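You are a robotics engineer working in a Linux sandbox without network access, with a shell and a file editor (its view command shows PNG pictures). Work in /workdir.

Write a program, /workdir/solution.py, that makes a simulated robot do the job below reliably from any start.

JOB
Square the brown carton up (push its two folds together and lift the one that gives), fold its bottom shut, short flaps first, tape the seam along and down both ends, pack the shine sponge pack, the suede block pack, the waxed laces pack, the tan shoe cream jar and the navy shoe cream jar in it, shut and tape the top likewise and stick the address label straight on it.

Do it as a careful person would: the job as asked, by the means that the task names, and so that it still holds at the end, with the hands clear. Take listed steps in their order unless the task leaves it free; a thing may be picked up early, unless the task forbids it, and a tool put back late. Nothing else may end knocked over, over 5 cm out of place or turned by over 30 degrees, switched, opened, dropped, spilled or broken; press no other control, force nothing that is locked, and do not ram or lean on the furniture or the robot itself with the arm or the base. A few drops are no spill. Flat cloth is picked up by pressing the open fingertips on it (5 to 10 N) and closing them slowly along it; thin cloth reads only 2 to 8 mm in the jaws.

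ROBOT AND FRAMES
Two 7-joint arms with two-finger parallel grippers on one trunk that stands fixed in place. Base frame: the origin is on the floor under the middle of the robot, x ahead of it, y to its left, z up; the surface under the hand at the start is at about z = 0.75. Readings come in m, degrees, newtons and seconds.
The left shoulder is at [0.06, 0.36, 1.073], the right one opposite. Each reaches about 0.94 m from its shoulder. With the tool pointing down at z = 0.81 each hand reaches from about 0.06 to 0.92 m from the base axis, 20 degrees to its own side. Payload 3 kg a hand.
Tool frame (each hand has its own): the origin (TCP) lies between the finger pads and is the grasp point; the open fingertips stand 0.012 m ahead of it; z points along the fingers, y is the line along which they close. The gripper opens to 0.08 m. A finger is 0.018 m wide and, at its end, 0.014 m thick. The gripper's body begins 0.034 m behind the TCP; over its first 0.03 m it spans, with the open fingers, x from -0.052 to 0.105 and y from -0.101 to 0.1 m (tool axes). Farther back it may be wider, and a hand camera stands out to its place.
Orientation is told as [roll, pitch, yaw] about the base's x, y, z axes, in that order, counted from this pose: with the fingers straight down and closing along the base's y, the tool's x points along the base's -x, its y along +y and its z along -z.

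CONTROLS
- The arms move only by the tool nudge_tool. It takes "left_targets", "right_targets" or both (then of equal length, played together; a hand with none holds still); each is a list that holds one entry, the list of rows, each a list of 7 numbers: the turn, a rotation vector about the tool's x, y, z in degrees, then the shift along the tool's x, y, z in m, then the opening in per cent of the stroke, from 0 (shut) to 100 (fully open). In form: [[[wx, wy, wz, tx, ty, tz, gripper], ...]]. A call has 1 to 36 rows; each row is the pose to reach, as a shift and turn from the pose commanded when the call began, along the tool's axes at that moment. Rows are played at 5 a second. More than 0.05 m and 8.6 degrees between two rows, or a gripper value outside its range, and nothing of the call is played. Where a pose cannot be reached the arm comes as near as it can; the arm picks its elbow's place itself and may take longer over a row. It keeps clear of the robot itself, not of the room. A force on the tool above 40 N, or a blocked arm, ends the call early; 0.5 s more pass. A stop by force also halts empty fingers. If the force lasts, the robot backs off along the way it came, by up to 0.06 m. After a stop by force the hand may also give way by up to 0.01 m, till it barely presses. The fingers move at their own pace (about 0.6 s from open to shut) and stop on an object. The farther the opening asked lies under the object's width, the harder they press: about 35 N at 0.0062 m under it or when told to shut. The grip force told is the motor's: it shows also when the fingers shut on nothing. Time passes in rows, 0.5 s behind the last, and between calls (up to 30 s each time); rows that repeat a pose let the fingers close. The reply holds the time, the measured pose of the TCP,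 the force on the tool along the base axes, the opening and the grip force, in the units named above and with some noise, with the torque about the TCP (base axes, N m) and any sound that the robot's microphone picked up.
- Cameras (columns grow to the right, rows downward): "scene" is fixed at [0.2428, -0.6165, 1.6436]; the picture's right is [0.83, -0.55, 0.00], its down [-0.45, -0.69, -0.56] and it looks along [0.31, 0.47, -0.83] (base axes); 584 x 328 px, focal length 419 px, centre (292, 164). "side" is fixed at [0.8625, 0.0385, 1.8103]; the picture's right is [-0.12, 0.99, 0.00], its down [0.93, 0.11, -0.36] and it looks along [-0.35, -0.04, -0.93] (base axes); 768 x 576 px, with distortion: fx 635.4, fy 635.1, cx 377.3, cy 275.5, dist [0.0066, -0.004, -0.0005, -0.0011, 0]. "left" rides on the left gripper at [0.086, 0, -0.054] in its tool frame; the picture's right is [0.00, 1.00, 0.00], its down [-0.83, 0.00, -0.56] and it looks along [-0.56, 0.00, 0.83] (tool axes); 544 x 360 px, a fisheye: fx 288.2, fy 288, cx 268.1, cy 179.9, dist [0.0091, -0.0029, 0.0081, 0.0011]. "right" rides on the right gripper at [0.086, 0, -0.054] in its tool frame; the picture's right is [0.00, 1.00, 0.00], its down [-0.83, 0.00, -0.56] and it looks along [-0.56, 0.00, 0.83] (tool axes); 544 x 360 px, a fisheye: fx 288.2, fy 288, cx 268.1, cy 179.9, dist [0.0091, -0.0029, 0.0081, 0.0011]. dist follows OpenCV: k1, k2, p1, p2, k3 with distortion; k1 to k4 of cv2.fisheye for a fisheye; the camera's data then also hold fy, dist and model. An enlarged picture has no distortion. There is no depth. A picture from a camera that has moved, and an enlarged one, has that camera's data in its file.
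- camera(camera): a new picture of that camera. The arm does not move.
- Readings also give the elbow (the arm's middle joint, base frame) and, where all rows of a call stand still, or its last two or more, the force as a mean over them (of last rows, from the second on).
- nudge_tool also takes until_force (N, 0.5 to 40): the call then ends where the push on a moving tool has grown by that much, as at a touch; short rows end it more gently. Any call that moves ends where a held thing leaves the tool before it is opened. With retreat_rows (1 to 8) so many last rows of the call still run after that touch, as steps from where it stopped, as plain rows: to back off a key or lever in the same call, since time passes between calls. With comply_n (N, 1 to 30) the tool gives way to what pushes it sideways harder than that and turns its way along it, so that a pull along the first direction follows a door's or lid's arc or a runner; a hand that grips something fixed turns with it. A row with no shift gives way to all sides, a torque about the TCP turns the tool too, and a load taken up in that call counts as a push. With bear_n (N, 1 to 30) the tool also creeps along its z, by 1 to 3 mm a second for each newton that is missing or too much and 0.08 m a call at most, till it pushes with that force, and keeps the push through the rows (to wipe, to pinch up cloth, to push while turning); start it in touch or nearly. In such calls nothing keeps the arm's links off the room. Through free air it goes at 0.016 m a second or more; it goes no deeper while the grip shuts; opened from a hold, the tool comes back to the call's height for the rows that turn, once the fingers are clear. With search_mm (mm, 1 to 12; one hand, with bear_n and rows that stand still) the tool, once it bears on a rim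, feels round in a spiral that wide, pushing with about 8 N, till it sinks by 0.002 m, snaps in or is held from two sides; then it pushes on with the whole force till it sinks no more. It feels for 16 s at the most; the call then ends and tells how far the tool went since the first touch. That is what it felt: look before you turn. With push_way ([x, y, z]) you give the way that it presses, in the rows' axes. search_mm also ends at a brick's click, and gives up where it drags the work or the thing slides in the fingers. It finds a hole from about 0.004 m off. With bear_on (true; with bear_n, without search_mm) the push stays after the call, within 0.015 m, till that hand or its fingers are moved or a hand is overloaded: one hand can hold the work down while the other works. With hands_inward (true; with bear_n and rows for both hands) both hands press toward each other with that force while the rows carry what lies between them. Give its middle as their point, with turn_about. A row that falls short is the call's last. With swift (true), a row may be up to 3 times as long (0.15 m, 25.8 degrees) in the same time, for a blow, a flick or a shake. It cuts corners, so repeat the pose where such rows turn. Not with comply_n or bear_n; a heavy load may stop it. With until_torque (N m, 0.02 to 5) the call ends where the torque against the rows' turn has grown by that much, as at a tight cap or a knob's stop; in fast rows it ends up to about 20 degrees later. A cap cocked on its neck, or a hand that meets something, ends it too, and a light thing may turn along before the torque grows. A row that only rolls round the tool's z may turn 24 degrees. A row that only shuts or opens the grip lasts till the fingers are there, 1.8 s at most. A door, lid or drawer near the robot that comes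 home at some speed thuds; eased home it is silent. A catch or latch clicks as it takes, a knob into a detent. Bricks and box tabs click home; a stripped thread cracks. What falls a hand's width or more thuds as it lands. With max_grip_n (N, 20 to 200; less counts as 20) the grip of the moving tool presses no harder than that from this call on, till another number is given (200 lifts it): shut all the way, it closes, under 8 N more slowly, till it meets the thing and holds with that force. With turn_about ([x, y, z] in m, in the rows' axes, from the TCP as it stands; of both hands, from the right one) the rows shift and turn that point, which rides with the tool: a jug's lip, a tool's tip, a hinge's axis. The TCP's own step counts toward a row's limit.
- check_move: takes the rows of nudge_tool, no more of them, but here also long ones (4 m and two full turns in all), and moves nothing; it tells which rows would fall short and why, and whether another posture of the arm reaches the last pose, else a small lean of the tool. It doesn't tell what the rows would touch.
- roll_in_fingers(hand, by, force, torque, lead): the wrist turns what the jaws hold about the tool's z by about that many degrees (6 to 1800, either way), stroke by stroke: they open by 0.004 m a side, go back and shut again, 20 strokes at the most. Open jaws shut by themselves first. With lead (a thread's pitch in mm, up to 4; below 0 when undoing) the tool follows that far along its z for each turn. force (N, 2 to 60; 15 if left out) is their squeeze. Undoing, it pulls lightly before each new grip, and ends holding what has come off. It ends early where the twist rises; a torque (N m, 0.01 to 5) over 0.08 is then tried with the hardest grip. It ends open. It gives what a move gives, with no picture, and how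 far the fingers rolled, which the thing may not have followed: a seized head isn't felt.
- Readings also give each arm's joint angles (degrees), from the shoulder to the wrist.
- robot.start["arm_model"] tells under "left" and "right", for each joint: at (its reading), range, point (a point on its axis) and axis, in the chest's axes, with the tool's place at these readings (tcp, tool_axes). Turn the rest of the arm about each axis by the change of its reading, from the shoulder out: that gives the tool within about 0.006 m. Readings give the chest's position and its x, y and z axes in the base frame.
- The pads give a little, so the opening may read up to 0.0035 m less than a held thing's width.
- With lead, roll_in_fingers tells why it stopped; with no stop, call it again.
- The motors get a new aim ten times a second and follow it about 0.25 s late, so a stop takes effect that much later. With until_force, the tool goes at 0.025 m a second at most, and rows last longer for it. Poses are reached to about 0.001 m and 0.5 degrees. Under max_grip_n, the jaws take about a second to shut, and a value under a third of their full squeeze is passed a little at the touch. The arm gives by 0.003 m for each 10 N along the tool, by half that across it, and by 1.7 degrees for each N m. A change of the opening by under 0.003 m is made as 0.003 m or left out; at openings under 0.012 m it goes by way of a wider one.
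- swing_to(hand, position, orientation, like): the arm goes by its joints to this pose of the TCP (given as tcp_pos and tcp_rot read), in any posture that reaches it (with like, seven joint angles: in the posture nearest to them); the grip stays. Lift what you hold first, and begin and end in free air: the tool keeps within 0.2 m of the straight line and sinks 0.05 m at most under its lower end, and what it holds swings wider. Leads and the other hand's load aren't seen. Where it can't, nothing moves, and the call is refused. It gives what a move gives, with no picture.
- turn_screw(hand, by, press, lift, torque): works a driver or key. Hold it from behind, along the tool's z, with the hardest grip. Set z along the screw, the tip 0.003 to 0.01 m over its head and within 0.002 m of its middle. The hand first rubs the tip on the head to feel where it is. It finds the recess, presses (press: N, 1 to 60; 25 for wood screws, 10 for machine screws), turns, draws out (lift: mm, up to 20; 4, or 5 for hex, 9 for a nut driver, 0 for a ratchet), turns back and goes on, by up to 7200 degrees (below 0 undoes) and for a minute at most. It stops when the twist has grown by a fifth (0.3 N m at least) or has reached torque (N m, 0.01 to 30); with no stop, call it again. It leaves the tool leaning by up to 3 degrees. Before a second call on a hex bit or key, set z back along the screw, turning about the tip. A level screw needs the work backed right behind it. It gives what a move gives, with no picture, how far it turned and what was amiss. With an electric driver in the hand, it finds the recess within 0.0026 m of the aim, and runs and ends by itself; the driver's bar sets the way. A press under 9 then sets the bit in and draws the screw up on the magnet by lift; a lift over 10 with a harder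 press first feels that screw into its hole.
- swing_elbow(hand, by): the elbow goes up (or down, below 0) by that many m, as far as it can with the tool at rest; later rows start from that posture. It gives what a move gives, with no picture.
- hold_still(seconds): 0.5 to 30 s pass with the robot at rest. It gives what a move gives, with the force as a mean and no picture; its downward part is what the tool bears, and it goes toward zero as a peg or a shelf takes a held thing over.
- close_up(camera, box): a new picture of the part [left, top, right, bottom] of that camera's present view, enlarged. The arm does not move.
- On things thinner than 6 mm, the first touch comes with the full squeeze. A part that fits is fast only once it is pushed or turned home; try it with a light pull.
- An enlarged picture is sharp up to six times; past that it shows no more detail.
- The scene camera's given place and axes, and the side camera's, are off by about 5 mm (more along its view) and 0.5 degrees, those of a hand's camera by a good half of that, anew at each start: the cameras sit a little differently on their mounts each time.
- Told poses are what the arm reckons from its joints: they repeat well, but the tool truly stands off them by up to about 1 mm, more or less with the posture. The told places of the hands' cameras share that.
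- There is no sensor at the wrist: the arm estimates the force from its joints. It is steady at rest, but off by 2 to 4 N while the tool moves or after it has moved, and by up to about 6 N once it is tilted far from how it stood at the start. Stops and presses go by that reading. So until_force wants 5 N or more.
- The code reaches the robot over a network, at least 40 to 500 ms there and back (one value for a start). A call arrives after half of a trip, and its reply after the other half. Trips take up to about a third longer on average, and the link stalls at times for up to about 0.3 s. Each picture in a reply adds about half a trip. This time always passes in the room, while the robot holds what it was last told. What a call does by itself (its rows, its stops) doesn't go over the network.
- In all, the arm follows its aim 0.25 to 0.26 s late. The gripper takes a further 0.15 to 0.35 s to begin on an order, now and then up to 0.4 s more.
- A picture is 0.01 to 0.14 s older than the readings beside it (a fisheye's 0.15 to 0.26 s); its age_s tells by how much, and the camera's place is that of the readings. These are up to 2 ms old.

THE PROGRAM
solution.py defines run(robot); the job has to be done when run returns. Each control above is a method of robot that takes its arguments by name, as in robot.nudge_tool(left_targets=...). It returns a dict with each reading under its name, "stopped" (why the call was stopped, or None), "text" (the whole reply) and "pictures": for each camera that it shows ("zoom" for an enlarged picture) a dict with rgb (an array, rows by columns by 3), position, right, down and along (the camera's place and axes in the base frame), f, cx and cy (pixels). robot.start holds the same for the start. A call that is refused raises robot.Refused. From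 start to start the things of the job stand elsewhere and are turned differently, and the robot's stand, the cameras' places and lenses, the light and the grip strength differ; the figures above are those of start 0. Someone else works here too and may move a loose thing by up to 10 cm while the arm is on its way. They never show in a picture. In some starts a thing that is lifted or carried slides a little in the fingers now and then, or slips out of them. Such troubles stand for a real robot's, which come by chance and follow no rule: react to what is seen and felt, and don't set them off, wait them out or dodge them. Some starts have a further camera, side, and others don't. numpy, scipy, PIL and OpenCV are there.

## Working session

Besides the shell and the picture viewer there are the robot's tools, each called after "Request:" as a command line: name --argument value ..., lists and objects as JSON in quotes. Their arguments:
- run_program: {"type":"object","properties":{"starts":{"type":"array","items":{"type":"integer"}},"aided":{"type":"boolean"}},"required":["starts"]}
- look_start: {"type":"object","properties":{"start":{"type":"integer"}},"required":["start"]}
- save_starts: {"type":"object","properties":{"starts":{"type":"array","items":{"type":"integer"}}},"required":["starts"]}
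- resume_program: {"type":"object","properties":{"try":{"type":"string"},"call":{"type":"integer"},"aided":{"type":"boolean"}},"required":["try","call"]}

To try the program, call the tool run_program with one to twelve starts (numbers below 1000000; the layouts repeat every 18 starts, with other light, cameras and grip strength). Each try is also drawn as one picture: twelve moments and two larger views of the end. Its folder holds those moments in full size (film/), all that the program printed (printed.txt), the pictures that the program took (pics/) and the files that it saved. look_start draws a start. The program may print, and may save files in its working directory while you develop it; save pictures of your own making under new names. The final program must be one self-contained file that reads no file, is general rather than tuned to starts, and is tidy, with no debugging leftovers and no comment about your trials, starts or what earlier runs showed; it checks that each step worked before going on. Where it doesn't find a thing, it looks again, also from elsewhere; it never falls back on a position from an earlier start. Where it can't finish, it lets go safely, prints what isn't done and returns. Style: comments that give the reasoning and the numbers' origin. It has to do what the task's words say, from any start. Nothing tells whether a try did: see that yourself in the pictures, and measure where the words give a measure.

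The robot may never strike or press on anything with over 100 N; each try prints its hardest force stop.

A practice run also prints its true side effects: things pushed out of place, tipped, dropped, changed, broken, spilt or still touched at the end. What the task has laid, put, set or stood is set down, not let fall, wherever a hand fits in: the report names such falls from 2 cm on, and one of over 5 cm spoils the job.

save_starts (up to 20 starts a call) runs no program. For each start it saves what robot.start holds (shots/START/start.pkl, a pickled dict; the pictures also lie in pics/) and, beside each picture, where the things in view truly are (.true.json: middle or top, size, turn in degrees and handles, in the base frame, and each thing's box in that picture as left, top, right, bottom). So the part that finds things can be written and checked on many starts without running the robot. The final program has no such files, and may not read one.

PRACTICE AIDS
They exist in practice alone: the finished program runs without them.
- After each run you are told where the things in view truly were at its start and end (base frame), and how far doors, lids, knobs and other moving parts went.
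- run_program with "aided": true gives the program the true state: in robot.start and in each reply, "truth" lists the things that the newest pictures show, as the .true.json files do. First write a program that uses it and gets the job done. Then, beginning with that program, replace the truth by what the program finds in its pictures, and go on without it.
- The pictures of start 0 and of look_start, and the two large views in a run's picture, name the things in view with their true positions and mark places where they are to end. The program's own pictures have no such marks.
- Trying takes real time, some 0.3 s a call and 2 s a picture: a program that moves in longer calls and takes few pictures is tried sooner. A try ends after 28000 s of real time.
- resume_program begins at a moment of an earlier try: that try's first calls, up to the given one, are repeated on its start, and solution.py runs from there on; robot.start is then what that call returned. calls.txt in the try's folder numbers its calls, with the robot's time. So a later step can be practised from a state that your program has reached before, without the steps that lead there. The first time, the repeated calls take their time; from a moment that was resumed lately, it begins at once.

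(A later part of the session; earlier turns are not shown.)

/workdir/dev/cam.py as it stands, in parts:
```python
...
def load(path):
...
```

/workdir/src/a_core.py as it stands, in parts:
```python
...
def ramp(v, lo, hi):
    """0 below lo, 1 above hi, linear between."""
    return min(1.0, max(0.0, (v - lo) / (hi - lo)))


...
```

```bash
cd /workdir; ls; cat src/a_core.py
```

```text
__pycache__
dev
log.txt
pics
runs
shots
solution.py
src
start0
tmp
import math

import cv2
import numpy as np
from scipy import ndimage, optimize
from scipy.spatial.transform import Rotation


# ---------------------------------------------------------------------------------------------
# Small geometry helpers (metres and degrees, base frame)
# ---------------------------------------------------------------------------------------------

def V(*values):
    return np.array(values, float)


X, Y, Z = np.eye(3)
DOWN = np.diag([-1.0, 1.0, -1.0])       # tool axes at roll = pitch = yaw = 0


def sind(a):
    return math.sin(math.radians(a))


def cosd(a):
    return math.cos(math.radians(a))


def norm(v):
    return float(np.linalg.norm(v))


def unit(v):
    return np.asarray(v, float) / np.linalg.norm(v)


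def ramp(v, lo, hi):
    """0 below lo, 1 above hi, linear between."""
    return min(1.0, max(0.0, (v - lo) / (hi - lo)))


def wrap(a, period=360.0):
    return (a + period / 2) % period - period / 2


def heading(yaw):
    return V(cosd(yaw), sind(yaw), 0)


def at(p, z):
    """The point above or below p at height z."""
    return V(p[0], p[1], z)


def rot(axis, deg):
    return Rotation.from_rotvec(unit(axis) * math.radians(deg)).as_matrix()


def angle_between(A, B):
    return math.degrees(Rotation.from_matrix(A.T @ B).magnitude())


def hand(fingers, camera):
    """Tool axes with the fingers along `fingers` and the camera's side (tool x) toward `camera`."""
    z = unit(fingers)
    x = unit(camera - z * (camera @ z))
    return np.column_stack([x, np.cross(z, x), z])


def leaning(toward, deg):
    """Direction of the fingers when the wrist leans by deg from upright toward `toward`."""
    return -toward * sind(deg) - Z * cosd(deg)


# ---------------------------------------------------------------------------------------------
# The arms
# ---------------------------------------------------------------------------------------------

HANDS = ('left', 'right')
SIDE = {'left': 1, 'right': -1}
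SHOULDER = {h: V(0.06, 0.36 * SIDE[h], 1.073) for h in HANDS}
# Link vectors as they follow from robot.start['arm_model']; the left arm reads joints 1, 3, 5, 7 mirrored.
UPPER_ARM, FOREARM, WRIST_TO_TCP = V(0.0825, 0, 0.316), V(-0.0825, 0, 0.384), V(-0.088, 0, 0.2071)
JOINT_SIGN = {'left': V(-1, 1, -1, 1, -1, 1, -1), 'right': np.ones(7)}
JOINT_RANGE = V((-164, 164), (-99, 99), (-164, 164), (6, 174), (-164, 164), (-33, 179), (-209, 119))
TIP = 0.012             # fingertips ahead of the TCP
FINGER_HALF = 0.009     # half a finger's width (tool x)
FINGER_THICK = 0.014    # a finger's thickness at its end (tool y)


def Ry(a):
    return V((math.cos(a), 0, math.sin(a)), (0, 1, 0), (-math.sin(a), 0, math.cos(a)))


def Rz(a):
    return V((math.cos(a), -math.sin(a), 0), (math.sin(a), math.cos(a), 0), (0, 0, 1))


def postures(h, p, R):
    """Yield (joint angles, swivel) for the postures that reach a pose, by closed-form inverse
    kinematics with joint 7 as the free one. Swivel 0 is elbow up, 90 is elbow out to its side."""
    a, b = norm(UPPER_ARM), norm(FOREARM)
    for q7 in np.arange(-204.0, 115.0, 2.0):
        R6 = R @ Rz(-math.radians(q7) * JOINT_SIGN[h][6])
        reach = p - R6 @ WRIST_TO_TCP - SHOULDER[h]
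        cos_elbow = (reach @ reach - a * a - b * b) / (2 * a * b)
        if abs(cos_elbow) > 1:
            continue
        q4 = math.acos(cos_elbow) + math.atan2(UPPER_ARM[0], UPPER_ARM[2]) - math.atan2(FOREARM[0], FOREARM[2])
        in_forearm, in_wrist = Ry(-q4) @ UPPER_ARM + FOREARM, R6.T @ reach
        if abs(in_wrist[1]) > abs(in_forearm[0]):
            continue
        up = unit(Z - unit(reach) * unit(reach)[2])
        out = -SIDE[h] * np.cross(unit(reach), up)
        for branch in (1, -1):
            x = branch * math.sqrt(in_forearm[0] ** 2 - in_wrist[1] ** 2)
            q5 = math.atan2(0, in_forearm[0]) - math.atan2(in_wrist[1], x)
            q6 = math.atan2(x, in_forearm[2]) - math.atan2(in_wrist[0], in_wrist[2])
            R3 = R6 @ Ry(-q6) @ Rz(-q5) @ Ry(-q4)
            elbow = R3 @ UPPER_ARM
            for s in (1, -1):
                q = [math.atan2(s * R3[1, 2], s * R3[0, 2]), s * math.acos(np.clip(R3[2, 2], -1, 1)),
                     math.atan2(s * R3[2, 1], -s * R3[2, 0]), q4, q5, q6]
                q = np.r_[wrap(np.degrees(q)) * JOINT_SIGN[h][:6], q7]
                if np.all(q > JOINT_RANGE[:, 0] + 4) and np.all(q < JOINT_RANGE[:, 1] - 4) and abs(q[0]) < 140:
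                    yield q, math.degrees(math.atan2(elbow @ out, elbow @ up))


class Failed(Exception):
    """A step did not work; the text says what is left undone."""


class Blocked(Failed):
    """A move was stopped or fell short."""


class Rig:
    """Keeps the pose last commanded for each hand and turns base-frame poses into rows."""

    def __init__(self, robot):
        self.robot = robot
        self.last = robot.start
        self.p, self.R, self.g = {}, {}, {}
        for h in HANDS:
            self.sync(h)
            self.g[h] = min(100.0, self.width(h) / 0.0008)

    def pos(self, h):
        return V(*self.last[h + '_tcp_pos'])

    def axes(self, h):
        return Rotation.from_euler('xyz', self.last[h + '_tcp_rot'], degrees=True).as_matrix() @ DOWN

    def force(self, h):
        return V(*self.last[h + '_ft_force'])

    def torque(self, h):
        return V(*self.last[h + '_torque'])

    def width(self, h):
        return self.last[h + '_grip_width']

    def sync(self, h):
        self.p[h], self.R[h] = self.pos(h), self.axes(h)

    def wait(self, seconds):
        self.last = self.robot.hold_still(seconds=seconds)

    def play(self, paths, **options):
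        """One nudge_tool call. Returns why it stopped, which only a guarded move may."""
        rows = {h + '_targets': [[[float(v) for v in np.r_[
            np.degrees(Rotation.from_matrix(self.R[h].T @ R).as_rotvec()), self.R[h].T @ (p - self.p[h]), g]]
            for p, R, g in path]] for h, path in paths.items()}
        self.last = self.robot.nudge_tool(**rows, **options)
        self.moved = tuple(paths)  #D
        stopped = self.last['stopped']
        short = False
        for h, path in paths.items():
            self.p[h], self.R[h], self.g[h] = path[-1]
            # A loaded arm gives way (0.003 m per 10 N, 1.7 degrees per N m); more than that is a miss.
            miss = norm(self.pos(h) - self.p[h]) - 0.0004 * norm(self.force(h))
            turn_miss = angle_between(self.axes(h), self.R[h]) - 2 * norm(self.torque(h))
            if stopped or 'bear_n' in options:
                self.sync(h)
            elif miss > 0.005 or turn_miss > 3:
                log(f'MISS {h} {miss:.4f} {turn_miss:.1f}', [l[:200] for l in self.last['text'].split('\n') if 'short' in l])  #D
                self.sync(h)
                short = short or miss > 0.015 or turn_miss > 6
        if short or (stopped and 'until_force' not in options):
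            show(self, 'BLOCKED')  #D
            raise Blocked(f'a move did not get through ({stopped or "it fell short"})')
        return stopped

    def go(self, left=None, right=None, step=0.04, turn=7.0, hold=0, **options):
        """Move one hand or both in step through waypoints (position, axes, opening); None keeps a
        part. step and turn are the most that one row (0.2 s) may do; hold repeats the last row."""
        ways = {h: w if isinstance(w, list) else [w] for h, w in zip(HANDS, (left, right)) if w is not None}
        now = {h: (self.p[h], self.R[h], self.g[h]) for h in ways}
        paths = {h: [] for h in ways}
        for i in range(max(len(w) for w in ways.values())):
            goal, spin, count = {}, {}, 1
            for h, way in ways.items():
                given = tuple(way[min(i, len(way) - 1)]) + (None, None)
                goal[h] = tuple(old if new is None else new for old, new in zip(now[h], given))
                spin[h] = Rotation.from_matrix(now[h][1].T @ goal[h][1]).as_rotvec()
                count = max(count, math.ceil(norm(goal[h][0] - now[h][0]) / step - 1e-6),
                            math.ceil(math.degrees(norm(spin[h])) / turn - 1e-6))
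            for h in ways:
                for k in np.arange(1, count + 1) / count:
                    paths[h].append((now[h][0] + (goal[h][0] - now[h][0]) * k,
                                     now[h][1] @ Rotation.from_rotvec(spin[h] * k).as_matrix(), goal[h][2]))
            now = goal
        for path in paths.values():
            path += path[-1:] * hold
        for first in range(0, len(path), 36):
            stopped = self.play({h: rows[first:first + 36] for h, rows in paths.items()}, **options)
            if stopped:
                return stopped
        return None

    def swing(self, h, p, R, swivel):
        """Go by the joints, in free air, into the posture with this swivel and the wrist bent the
        usual way: the moves that follow then stay clear of the joints' ends and of a straight wrist."""
        found = list(postures(h, p, R))
        if not found:
            raise Blocked('a pose is out of reach')
        like = min(found, key=lambda f: abs(f[1] - swivel) + 2 * max(0, 15 - f[0][5]) + max(0, 10 - f[0][1]))[0]
        rpy = Rotation.from_matrix(R @ DOWN.T).as_euler('xyz', degrees=True)
        self.last = self.robot.swing_to(hand=h, position=p.tolist(), orientation=rpy.tolist(), like=like.tolist())
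        self.moved = (h,)  #D
        self.p[h], self.R[h] = p, R
        if self.last['stopped'] or norm(self.pos(h) - p) > 0.01:
            self.sync(h)
            show(self, 'SWING')  #D
            raise Blocked('a swing did not get through')

    def picture(self, camera):
        reply = self.robot.camera(camera=camera)
        self.truth = reply.get('truth')  #D
        return reply['pictures'][camera]
```

```bash
cd /workdir; cat src/c_job.py; cat src/dbg.py src/t_truth.py src/m1.py; cat dev/b.sh dev/logs.sh
```

```text
TABLE = 0.75
FLAT_LEN = 0.41
PARK = {h: V(0.55, 0.42 * SIDE[h], 1.13) for h in HANDS}


def park(b, h, R=DOWN, swivel=55):
    b.swing(h, PARK[h], R, swivel)


def slide_flat(b, c, yaw, to):
    """c: middle of the flat"""
    def poses(c, yaw, z):
        f, e = heading(yaw), heading(yaw + 90)
        return {h: (at(c + f * 0.08 + e * along, z), hand(leaning(-f, lean), SIDE[h] * e), 0) for h, along in zip(HANDS, (0.13, -0.085))}
    lean = 15 * ramp(c[0], 0.62, 0.72)
    z = TABLE + 0.014 + TIP + FINGER_THICK * sind(lean)
    for h, (p, R, g) in poses(c, yaw, TABLE + 0.2).items(): b.swing(h, p, R, 50)
    b.go(**poses(c, yaw, z + 0.05), hold=2)
    b.go(**poses(c, yaw, z + 0.001), step=0.015); show(b, 'near')
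    b.go(left=(None,), right=(None,), hold=8, bear_n=8); show(b, 'bear')
    b.go(**{h: (at(p, b.p[h][2]), R) for h, (p, R, g) in poses(to, 0, z).items()}, step=0.008, turn=2, bear_n=8); show(b, 'slid')
    b.go(**{h: (b.p[h] + Z * 0.12,) for h in HANDS})


def open_tube(b, x, y_left, x_end, top=106):
    UP, RR = hand(-Z, Y), hand(-Z, -Y)
    def poses(th, xx, squeeze):
        tipL = V(xx, y_left - min(0.11, 0.17 * (1 - cosd(th))) * ramp(th, 20, 40), TABLE + 0.002 + 0.009 * ramp(th, 46, 60))
        RL = rot(X, -8 * ramp(th, 46, 56) - 12 * ramp(th, 62, 74)) @ UP
        n = Y * sind(th) + Z * cosd(th)
        corner = V(xx, tipL[1], TABLE + 0.004)
        if th > 40:
            gap = max((corner + n * 0.004 - q) @ n for q in (tipL, tipL + RL @ V(-0.043, 0, -0.052)))
            corner = corner - Y * gap / sind(th)
        else: corner = corner - Y * 0.004 * th / 40
        fold = corner - Y * (0.24 + 0.17 * cosd(th) + 0.004 * sind(th)) + Z * (0.17 * sind(th) - 0.004 * cosd(th))
        tipR = fold + Y * (squeeze - 0.014 * max(0, math.tan(math.radians(th - 90)) if th > 90 else 0)) - Z * (0.002 + 0.014 * ramp(th, 78, 96))
        if th < 6: tipR[2] = max(tipR[2], TABLE + 0.0095 + 0.002 * (th - 2))
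        return (tipL - RL @ V(-FINGER_HALF, 0, TIP), RL), (tipR - RR @ V(-FINGER_HALF, 0, TIP), RR)
    pl = V(x, y_left + 0.009 + 0.006, TABLE + 0.014); pr = V(x, y_left - 0.41 - 0.009 - 0.006, TABLE + 0.0215)
    b.swing('left', pl + Z * 0.2, UP, 55); b.swing('right', pr + Z * 0.2, RR, 55)
    b.go(left=(pl + Z * 0.05, UP, 60), right=(pr + Z * 0.05, RR, 60), hold=1)
    b.go(left=(pl,), right=(pr,), step=0.015); show(b, 'down')
    b.go(right=(pr + Y * 0.012,), step=0.004); show(b, 'near')
    y_left += 0.006
    L, R = poses(2, x, 0.0127)
    b.go(left=L, right=R, step=0.002, hold=1); show(b, 'squeeze')
    for ths in (np.r_[2.7:6:0.7, 6:30:1.6], np.arange(30, 70, 1.5), np.arange(70, top + 0.1, 1.5)):
        S = [poses(t, x + (x_end - x) * ramp(t, 60, 95), 0.0127 * (1 - ramp(t, 10, 55))) for t in ths]
        b.go(left=[s[0] for s in S], right=[s[1] for s in S]); show(b, f'{ths[-1]:.0f}')
        truth(b, keys=('left wall',))
    b.wait(6)
    S = [poses(t, x_end, 0) for t in np.arange(top, 41, -3)]
    b.go(left=[s[0] for s in S], right=[s[1] for s in S]); show(b, 'back')
    b.go(left=[(b.p['left'] + Z * 0.02,), (b.p['left'] + Y * 0.02 + Z * 0.25,)], right=[(b.p['right'] - Y * 0.02,), (b.p['right'] - Y * 0.02 + Z * 0.15,)])


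def stand_up(b, edge, to):
    """edge: middle of the upper long flap's free edge"""
    R = hand(X, -Y)
    P = edge + X * 0.026
    b.swing('right', P + V(-0.03, -0.05, 0.22), R, 75); show(b, 'swung')
    b.go(right=[(P + V(-0.06, 0, 0.1), R, 70), (P - X * 0.06,)]); show(b, 'front')
    b.go(right=(P,), step=0.02); show(b, 'in')
    b.go(right=(P, R, 0), hold=3); show(b, 'shut')
    b.go(right=(P + Z * 0.1,), step=0.015, hold=2); show(b, 'lift')
    b.go(right=[(at(to, TABLE + 0.31), rot(Y, 100) @ R)], turn=4, hold=3); show(b, 'turned')
    truth(b, ('side',), 'turned')
    b.go(right=[(at(to, TABLE + 0.246), rot(Y, 90) @ R)], step=0.008, hold=3); show(b, 'down')
    b.go(right=[(None, None, 40)] * 4 + [(b.p['right'] + Z * 0.12,)], step=0.02); show(b, 'off')


def square_up(b, c, yaw0, th0, c1, yaw1, th1=138):
    def poses(c, yaw, th, z, g=None):
        w, u = heading(yaw), heading(yaw + 90)
        d, n = w * sind(th) - u * cosd(th), w * cosd(th) + u * sind(th)
        return {h: (at(c, z) + SIDE[h] * (u * 0.12 + n * 0.002), hand(-Z, -d), g) for h in HANDS}
    def follow(steps, **kw): b.go(**{h: [s[h] for s in steps] for h in HANDS}, **kw)
    z = TABLE + 0.245
    over = poses(c, yaw0, th0, z + 0.12)
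    for h in HANDS: b.swing(h, *over[h][:2], 45); show(b, 'over')
    b.go(**poses(c, yaw0, th0, z + 0.06, 50), hold=1)
    b.go(**poses(c, yaw0, th0, z), step=0.02)
    b.go(**poses(c, yaw0, th0, z, 0), hold=3); show(b, 'pinch')
    follow([poses(c + (c1 - c) * ramp(k, 0, 0.4), yaw0 * (1 - k), th0 + (th1 - th0) * k, z + 0.002) for k in np.linspace(0, 1, 22)[1:]]); show(b, 'bent')
    b.wait(5); truth(b, name='bent')
    follow([poses(c1, 0, t, z + 0.002) for t in np.linspace(th1, 90, 11)[1:]]); show(b, 'back')
    follow([poses(c1, t, 90, z + 0.002) for t in np.linspace(0, yaw1, 13)[1:]] + [poses(c1, yaw1, 90, z)]); show(b, 'yawed')
    follow([poses(c1, yaw1, 90, z, 50)] * 3 + [poses(c1, yaw1, 90, z + 0.1)], step=0.02)


def fold_short(b, c, yaw, pivot):
    w, u = heading(yaw), heading(yaw + 90)
    R = hand(-Z, -w)
    def poses(inset, dz): return {h: (at(c + w * 0.01 + SIDE[h] * u * (0.122 - inset + 0.054), pivot + dz + TIP), R, 100) for h in HANDS}
    def follow(way, **kw): b.go(**{h: [poses(*p)[h] for p in way] for h in HANDS}, **kw)
    follow([(-0.015, 0.13)]); show(b, 'over')
    follow([(-0.015, 0.036)], step=0.02); show(b, 'beside')
    follow([(-0.004, 0.036), (0.012, 0.035), (0.026, 0.028), (0.036, 0.016), (0.038, 0.0)], step=0.004); show(b, 'level')
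    follow([(0.038, -0.024), (0.036, -0.028), (0.032, -0.031)], step=0.003); show(b, 'under')
    b.wait(5); truth(b, name='under')
    follow([(0.038, -0.02), (0.038, 0.04)], step=0.008)
    follow([(0.0, 0.13)])


def fold_long(b, c, yaw, rim, upto=90):
    w, u = heading(yaw), heading(yaw + 90)
    def pose(h, phi, r, lift=0.0):
        s = SIDE[h]
        R = hand(leaning(s * w, 20), s * w) if False else hand(leaning(s * w, LEAN[h]), s * w)
        along = -s * w * sind(phi) + Z * cosd(phi); n = s * w * cosd(phi) + Z * sind(phi)
        tip = at(c + s * w * 0.087 + s * u * 0.035, rim) + along * r + n * 0.002
        corner = min((R @ V(k * FINGER_HALF, 0, TIP) for k in (-1, 1)), key=lambda v: v @ n)
        inner = R @ V(-FINGER_HALF, 0, TIP)
        return (tip - inner + n * ((inner - corner) @ n) + Z * lift, R, 100)
    for h in HANDS: b.swing(h, *pose(h, -15, 0.06, 0.15)[:2], 45); show(b, 'over')
    b.go(**{h: pose(h, -15, 0.06) for h in HANDS}, step=0.02)
    for lo, hi in ((-15, 20), (20, 70), (70, upto)):
        b.go(**{h: [pose(h, p, 0.06 - 0.014 * ramp(p, 30, 80)) for p in np.linspace(lo, hi, 10)[1:]] for h in HANDS}, hold=2); show(b, f'long {hi}')
        truth(b, name=f'long{hi}')
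    b.wait(4)
    b.go(**{h: (b.p[h] + SIDE[h] * w * 0.03 + Z * 0.1,) for h in HANDS}, step=0.008)
LEAN = {'left': 0, 'right': 30}
from PIL import Image
LOG = open('log.txt', 'w')
def log(*a): print(*a, file=LOG, flush=True)
def swivel_of(b, h):
    q = np.radians(b.last[h + '_joint angles']) * JOINT_SIGN[h]
    R3 = Rz(q[0]) @ Ry(q[1]) @ Rz(q[2]); e = R3 @ UPPER_ARM; d = unit(e + R3 @ Ry(q[3]) @ FOREARM)
    up = unit(Z - d * d[2]); return math.degrees(math.atan2(e @ (-SIDE[h] * np.cross(d, up)), e @ up))
def show(b, tag='', hands=None):
    L = b.last; s = f"[{b.robot.n}] {tag} t={L.get('time')} {(L.get('stopped') or '')[:90]}"
    for h in hands or getattr(b, 'moved', HANDS):
        s += '\n    ' + ' '.join(str(x).replace(' ', '') for x in (h[0], [round(v, 3) for v in L[h + '_tcp_pos']], [round(v) for v in L[h + '_tcp_rot']], 'F', [round(v) for v in L[h + '_ft_force']], 'T', [round(v, 1) for v in L[h + '_torque']], 'w', L[h + '_grip_width'], 'q', [round(v) for v in L[h + '_joint angles']], 'sw', round(swivel_of(b, h))))
    log(s)
def save(P, name): Image.fromarray(P['rgb'] if isinstance(P, dict) else P).save(name + '.png')
class Counted:
    def __init__(s, r): s._r = r; s.n = 0; s.start = r.start; s.Refused = r.Refused
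    def __getattr__(s, k):
        f = getattr(s._r, k)
        def call(**kw):
            s.n += 1; return f(**kw)
        return call
def truth(b, cams=('side',), name=None, keys=('carton',)):
    T = {}
    for c in cams:
        try: P = b.picture(c)
        except b.robot.Refused: P = b.picture('scene')
        if name: save(P, name + ('' if c == cams[0] else '_' + c))
        T.update({t['name']: t for t in b.truth or []})
    out = []
    for n, t in T.items():
        if any(k in n for k in keys) and 'leaflet' not in n:
            n = n.replace('brown carton ', '').replace('brown carton', 'C').replace(' flap', '').replace('bottom', 'bot')
            out.append(f"{n}={t['now']:.0f}" if 'now' in t else f"{n}@{t.get('centre', t.get('top'))} y{t.get('yaw')} t{t.get('tilt')}".replace(', ', ','))
    log(f'[{b.robot.n}] truth:', '; '.join(out))
    return T
def zoom_at(b, cam, X0, size, name):
    P = b.picture(cam); d = X0 - P['position']; c = d @ P['along']
    u, v = P['cx'] + P['f'] * (d @ P['right']) / c, P['cy'] + P['f'] * (d @ P['down']) / c; r = size * P['f'] / c / 2
    H, W = P['rgb'].shape[:2]
    save(b.robot.close_up(camera=cam, box=[int(x) for x in (max(0, u - r), max(0, v - r * 0.75), min(W, u + r), min(H, v + r * 0.75))])['pictures']['zoom'], name)
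def run(robot):
    b = Rig(Counted(robot))
    try: main(b)
    except (Failed, robot.Refused) as e:
        log('ABORT', repr(e)); print('ABORT', e); truth(b, ('side', 'scene'), 'abort')
def true_flat(T):
    t = T['brown carton inside']; yaw = t['yaw'] + 90
    return at(V(*t['top']) + heading(yaw) * 0.0445 - heading(yaw + 90) * 0.085, TABLE), yaw
def true_scene(T):
    L = T['address label']; yaw = L['yaw'] + 90; f, e = heading(yaw), heading(yaw + 90)
    gb = V(*L['centre']) + 0.0752 * f + 0.0719 * e
    handle = V(*L['centre']) - 0.019 * f + 0.14 * e
    O = T['order board']; y2 = O['yaw'] + 90
    x = handle[0] - 0.04
    right = max((gb + 0.14 * e + f * s)[1] for s in (-0.17, x + 0.135 - gb[0]))
    left = (V(*O['centre']) - 0.115 * heading(y2 + 90) + heading(y2) * (x - O['centre'][0]))[1]
    return handle, yaw, right, left
def true_tube(b, name=None):
    """lying: middle of the upper long flap's near edge"""
    T = truth(b, ('side', 'scene'), name)
    th = [t['now'] if 'back' not in n else 180 - t['now'] for n, t in T.items() if n.endswith('wall')][0]
    f = V(*T['brown carton']['centre']) if 'brown carton' in T else None
    return T, th, f
def true_box(b, name=None):
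    """standing: middle, yaw of w, theta"""
    T = truth(b, ('side', 'scene'), name)
    th = ([t['now'] if 'back' not in n else 180 - t['now'] for n, t in T.items() if n.endswith('wall')] + [90])[0]
    piv = {}
    for n, t in T.items():
        if n.endswith('flap') or n.endswith('wall'): piv.setdefault(n.split()[2], []).append(t)
    F = V(*T['brown carton']['centre']) if 'brown carton' in T else None
    I = V(*T['brown carton inside']['top']) if 'brown carton inside' in T else None
    if F is None or I is None: log('  (no front wall)'); return None
    n = unit((I - F) * V(1, 1, 0)); yaw = math.degrees(math.atan2(n[1], n[0]))
    return F, n, th
def main(b):
    park(b, 'right')
    T = {t['name']: t for t in b.robot.start['truth']}; T.update(truth(b, ('side', 'scene', 'left')))
    c, yaw = true_flat(T); handle, gyaw, right, left = true_scene(T); log('flat', c, yaw, handle, right, left)
    slack = left - right - FLAT_LEN
    to = V(handle[0] - 0.04, right + FLAT_LEN / 2 + max(0.003, (slack - 0.034) / 2), TABLE)
    slide_flat(b, c, yaw, to)
    c, yaw = true_flat(truth(b, ('side', 'left'))); log('to', to, 'is', c, yaw); x = max(c[0], 0.6)
    open_tube(b, c[0], c[1] + FLAT_LEN / 2, x)
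    park(b, 'left')
    T, th, F = true_tube(b, 'open')
    edge = F + V(-0.1355, -0.17 * cosd(th), 0.17 * sind(th) + 0.004)
    work = V(max(0.59, handle[0] - 0.02), np.clip(-0.045, right + 0.16, left - 0.16), 0); log('work', work)
    stand_up(b, edge, work + V(0.06, -0.04, 0))
    park(b, 'right')
    log(true_box(b, 'stood'))
#!/bin/bash
cd /workdir; cat src/a_core.py src/b_see.py src/c_job.py src/dbg.py src/t_truth.py src/$1.py > solution.py 2>/dev/null; python3 -m py_compile solution.py && echo built $1
#!/bin/bash
# usage: logs.sh nruns [pic...]  : tails of the last n runs' logs, montage of the named pictures
cd /workdir; n=$1; shift; F=""
for R in $(ls -d runs/* | sort -V | tail -$n); do echo "== $R"; grep -E "${G:-.}" $R/log.txt | cut -c1-${W:-220} | tail -${N:-60}; for p in "$@"; do for q in $R/$p.png; do [ -f $q ] && F="$F $q"; done; done; done
date +%T; [ -n "$F" ] && python3 dev/mont.py tmp/a.png ${C:-3} ${PW:-480} $F
```

View /workdir/start0/pics/000_side.png

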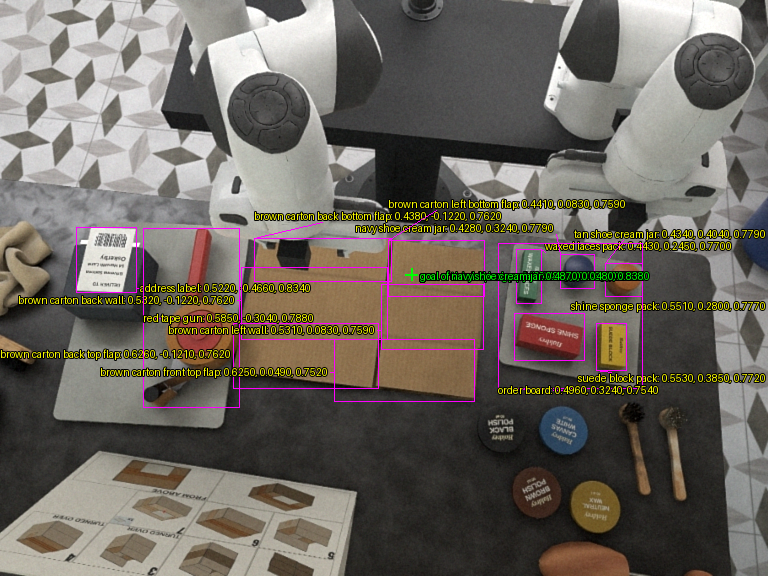

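```bash
cd /workdir; ls runs | tail -8; cat runs/040_start5/log.txt | cut -c1-200 | tail -40; python3 -c "
import json
d=json.load(open('shots/5/pics/000_side.true.json')) if __import__('os').path.exists('shots/5/pics/000_side.true.json') else json.load(open('shots/5/pics/000_scene.true.json'))
for k,v in d.items():
    if k!='things': print(k,v)
for t in d['things']: print(t)
" | cut -c1-330
```

```text
037_start14
037_start4
038_start14
038_start5
039_start14
039_start5
040_start14
040_start5
[4] truth: C@[0.538,0.111,0.752] y-91.0 t0; inside@[0.494,0.112,0.838] y-91.0 tNone
flat [0.53700977 0.02623631 0.75      ] -1.0 [ 0.48212564 -0.25974837  0.834     ] -0.18465766341788925 0.25713417727102333
[8] near t=16.3 
    l [0.62,0.155,0.776] [0,0,-91] F [0,0,0] T [0.1,0.1,0.0] w 0.0 q [-35,61,59,110,-69,54,-31] sw 50
    r [0.616,-0.06,0.777] [0,0,89] F [2,0,0] T [-0.0,0.0,0.1] w 0.0 q [-22,64,58,102,-66,56,-24] sw 50
[9] bear t=19.0 
    l [0.619,0.155,0.772] [0,0,-91] F [-2,1,8] T [-0.0,0.0,-0.1] w 0.0 q [-35,62,58,110,-69,53,-31] sw 49
    r [0.616,-0.06,0.775] [0,0,89] F [0,-2,7] T [-0.2,0.1,0.2] w 0.0 q [-22,64,57,102,-66,56,-24] sw 50
[10] slid t=22.5 
    l [0.523,0.153,0.772] [0,0,-90] F [2,1,7] T [0.2,0.0,-0.1] w 0.0 q [-40,53,59,128,-72,46,-20] sw 45
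    r [0.523,-0.062,0.775] [0,0,90] F [6,-1,6] T [0.3,0.3,0.1] w 0.0 q [-27,56,58,120,-70,48,-14] sw 46
[13] truth: C@[0.443,0.107,0.752] y-90.0 t0; inside@[0.398,0.107,0.838] y-90.0 tNone; back top=0; left top=0; front top=0; back wall=178; left wall=2; left bot=0; back bot=0
to [0.44212564 0.02334234 0.75      ] is [0.4425 0.022  0.75  ] 0.0
[17] down t=33.2 
    l [0.442,0.242,0.764] [0,0,-90] F [0,0,2] T [0.0,0.1,0.0] w 0.0476 q [-64,56,65,145,-88,49,-17] sw 52
    r [0.442,-0.198,0.772] [0,0,90] F [1,-1,0] T [0.4,0.1,0.1] w 0.0481 q [-56,54,65,143,-84,47,-14] sw 49
[18] near t=34.7 
    r [0.443,-0.186,0.771] [0,0,90] F [0,-2,-1] T [0.3,-0.1,0.1] w 0.0481 q [-54,54,65,142,-83,48,-12] sw 49
[19] squeeze t=37.2 
    l [0.443,0.247,0.764] [0,0,-90] F [0,12,3] T [0.2,-0.1,-0.1] w 0.0476 q [-65,56,66,145,-88,50,-18] sw 52
    r [0.443,-0.18,0.771] [0,1,90] F [-1,-21,2] T [0.3,-0.2,0.2] w 0.0481 q [-52,54,65,142,-83,48,-11] sw 49
[20] 28 t=42.1 
    l [0.443,0.237,0.764] [0,0,-90] F [0,9,2] T [0.1,0.3,-0.1] w 0.0476 q [-63,57,65,145,-88,50,-16] sw 52
    r [0.443,-0.173,0.842] [0,0,90] F [2,-8,1] T [0.1,0.2,-0.0] w 0.0481 q [-61,50,79,145,-72,52,-16] sw 49
[21] truth: left wall=26
[22] 69 t=49.1 
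    l [0.483,0.136,0.77] [0,-15,-90] F [0,0,-1] T [0.2,-0.0,-0.1] w 0.0476 q [-54,69,65,135,-86,44,-17] sw 62
    r [0.483,-0.196,0.921] [0,0,90] F [0,-3,-1] T [0.2,-0.1,0.0] w 0.0481 q [-70,50,92,141,-61,62,-27] sw 51
[23] truth: left wall=67
[24] BLOCKED t=54.6 stopped in row 20 (right hand): the force on the tool passed its limit at 41 N (the readin
    l [0.602,0.141,0.77] [0,-22,-90] F [1,1,0] T [0.1,0.1,-0.1] w 0.0476 q [-50,79,66,116,-76,45,-35] sw 69
    r [0.601,-0.15,0.935] [0,0,90] F [0,-5,3] T [0.1,-0.0,-0.0] w 0.0478 q [-48,53,79,116,-58,66,-33] sw 52
ABORT Blocked('a move did not get through (stopped in row 20 (right hand): the force on the tool passed its limit at 41 N (the readings are from after the stop); the commanded pose is now the measured
[26] truth: C@[0.601,-0.006,0.752] y-90.0 t0; inside@[0.556,-0.006,0.838] y-90.0 tNone; left wall=85; left top=0; left bot=0; back wall=95; right top=-0; right bot=-0; back top=0; back bot=0
time_s 0.0
{'name': 'brown carton', 'centre': [0.538, 0.111, 0.752], 'size': [0.24, 0.101, 0.004], 'yaw': -91.0, 'tilt': 0, 'foot_top_z': [0.75, 0.753]}
{'name': 'shine sponge pack', 'centre': [0.554, 0.326, 0.777], 'size': [0.1, 0.048, 0.036], 'yaw': -96.0, 'tilt': 0, 'foot_top_z': [0.759, 0.795], 'box': [487, 325, 557, 376]}
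{'name': 'brown carton inside', 'top': [0.494, 0.112, 0.838], 'size': [0.228, 0.158], 'yaw': -91.0}
{'name': 'suede block pack', 'centre': [0.555, 0.431, 0.772], 'size': [0.07, 0.04, 0.026], 'yaw': 0.0, 'tilt': 0, 'foot_top_z': [0.759, 0.785], 'box': [568, 341, 601, 391]}
{'name': 'waxed laces pack', 'centre': [0.447, 0.289, 0.77], 'size': [0.09, 0.03, 0.022], 'yaw': -3.0, 'tilt': 0, 'foot_top_z': [0.759, 0.781], 'box': [493, 259, 524, 315]}
{'name': 'tan shoe cream jar', 'centre': [0.436, 0.448, 0.779], 'size': [0.049, 0.049, 0.04], 'yaw': -93.0, 'tilt': 0, 'foot_top_z': [0.759, 0.799], 'box': [587, 282, 623, 316]}
{'name': 'navy shoe cream jar', 'centre': [0.431, 0.368, 0.779], 'size': [0.049, 0.049, 0.04], 'yaw': -93.0, 'tilt': 0, 'foot_top_z': [0.759, 0.799], 'box': [541, 270, 575, 303]}
{'name': 'address label', 'centre': [0.506, -0.399, 0.834], 'size': [0.076, 0.114, 0.0], 'yaw': -88.0, 'tilt': 0, 'foot_top_z': [0.833, 0.835], 'box': [67, 185, 134, 254]}
{'name': 'brown carton back top flap', 'centre': [0.628, -0.061, 0.762], 'handles': [[0.663, -0.062, 0.762]], 'moves': 'turns', 'axis': [0.02, 1.0, 0.0], 'pivot': [0.585, -0.06, 0.762], 'now': 0.0, 'shut_open': [90.0, 0.0], 'box': [208, 303, 357, 386]}
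{'name': 'brown carton back wall', 'centre': [0.534, -0.059, 0.762], 'moves': 'turns', 'axis': [-1.0, 0.02, 0.0], 'pivot': [0.532, -0.179, 0.76], 'now': 178.0, 'shut_open': [90.0, 0.0], 'box': [222, 278, 375, 338]}
{'name': 'order board', 'centre': [0.499, 0.369, 0.754], 'size': [0.23, 0.225, 0.009], 'yaw': -93.0, 'tilt': 0, 'foot_top_z': [0.75, 0.759], 'box': [468, 253, 626, 411]}
{'name': 'brown carton front top flap', 'centre': [0.632, 0.109, 0.752], 'handles': [[0.667, 0.108, 0.752]], 'moves': 'turns', 'axis': [-0.02, -1.0, 0.0], 'pivot': [0.589, 0.11, 0.752], 'now': 0.0, 'shut_open': [90.0, 0.0], 'box': [306, 338, 445, 413]}
{'name': 'brown carton left top flap', 'centre': [0.629, 0.144, 0.759], 'handles': [[0.664, 0.143, 0.759]], 'moves': 'turns', 'axis': [0.02, 1.0, -0.03], 'pivot': [0.586, 0.145, 0.759], 'now': 0.0, 'shut_open': [90.0, 0.0], 'box': [348, 334, 456, 410]}
{'name': 'red tape gun', 'centre': [0.576, -0.24, 0.788], 'size': [0.307, 0.125, 0.058], 'yaw': 2.0, 'tilt': 0, 'foot_top_z': [0.759, 0.817], 'handles': [[0.483, -0.26, 0.788]], 'box': [116, 261, 221, 372]}
{'name': 'brown carton back bottom flap', 'centre': [0.441, -0.057, 0.762], 'handles': [[0.405, -0.095, 0.762]], 'moves': 'turns', 'axis': [-0.02, -1.0, 0.0], 'pivot': [0.484, -0.058, 0.762], 'now': 0.0, 'shut_open': [90.0, 0.0], 'box': [296, 216, 385, 281]}
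{'name': 'brown carton left wall', 'centre': [0.539, 0.146, 0.759], 'moves': 'turns', 'axis': [-1.0, 0.02, 0.0], 'pivot': [0.537, 0.061, 0.76], 'now': 2.0, 'shut_open': [90.0, 0.0], 'box': [360, 283, 470, 360]}
```

```bash
cd /workdir; python3 - <<'E'
s=open('src/c_job.py').read()
old=s[s.index("        tipR = fold + Y * (squeeze"):s.index("        if th < 6:")]
new="""        depth = 0.002 + 0.003 * ramp(th, 40, 64) + 0.02 * ramp(th, 66, 82)
        tipR = fold + Y * (squeeze - depth * max(0, math.tan(math.radians(th - 90)) if th > 90 else 0)) - Z * depth
"""
s=s.replace(old,new)
open('src/c_job.py','w').write(s)
E
dev/b.sh m1
```

```text
built m1
```

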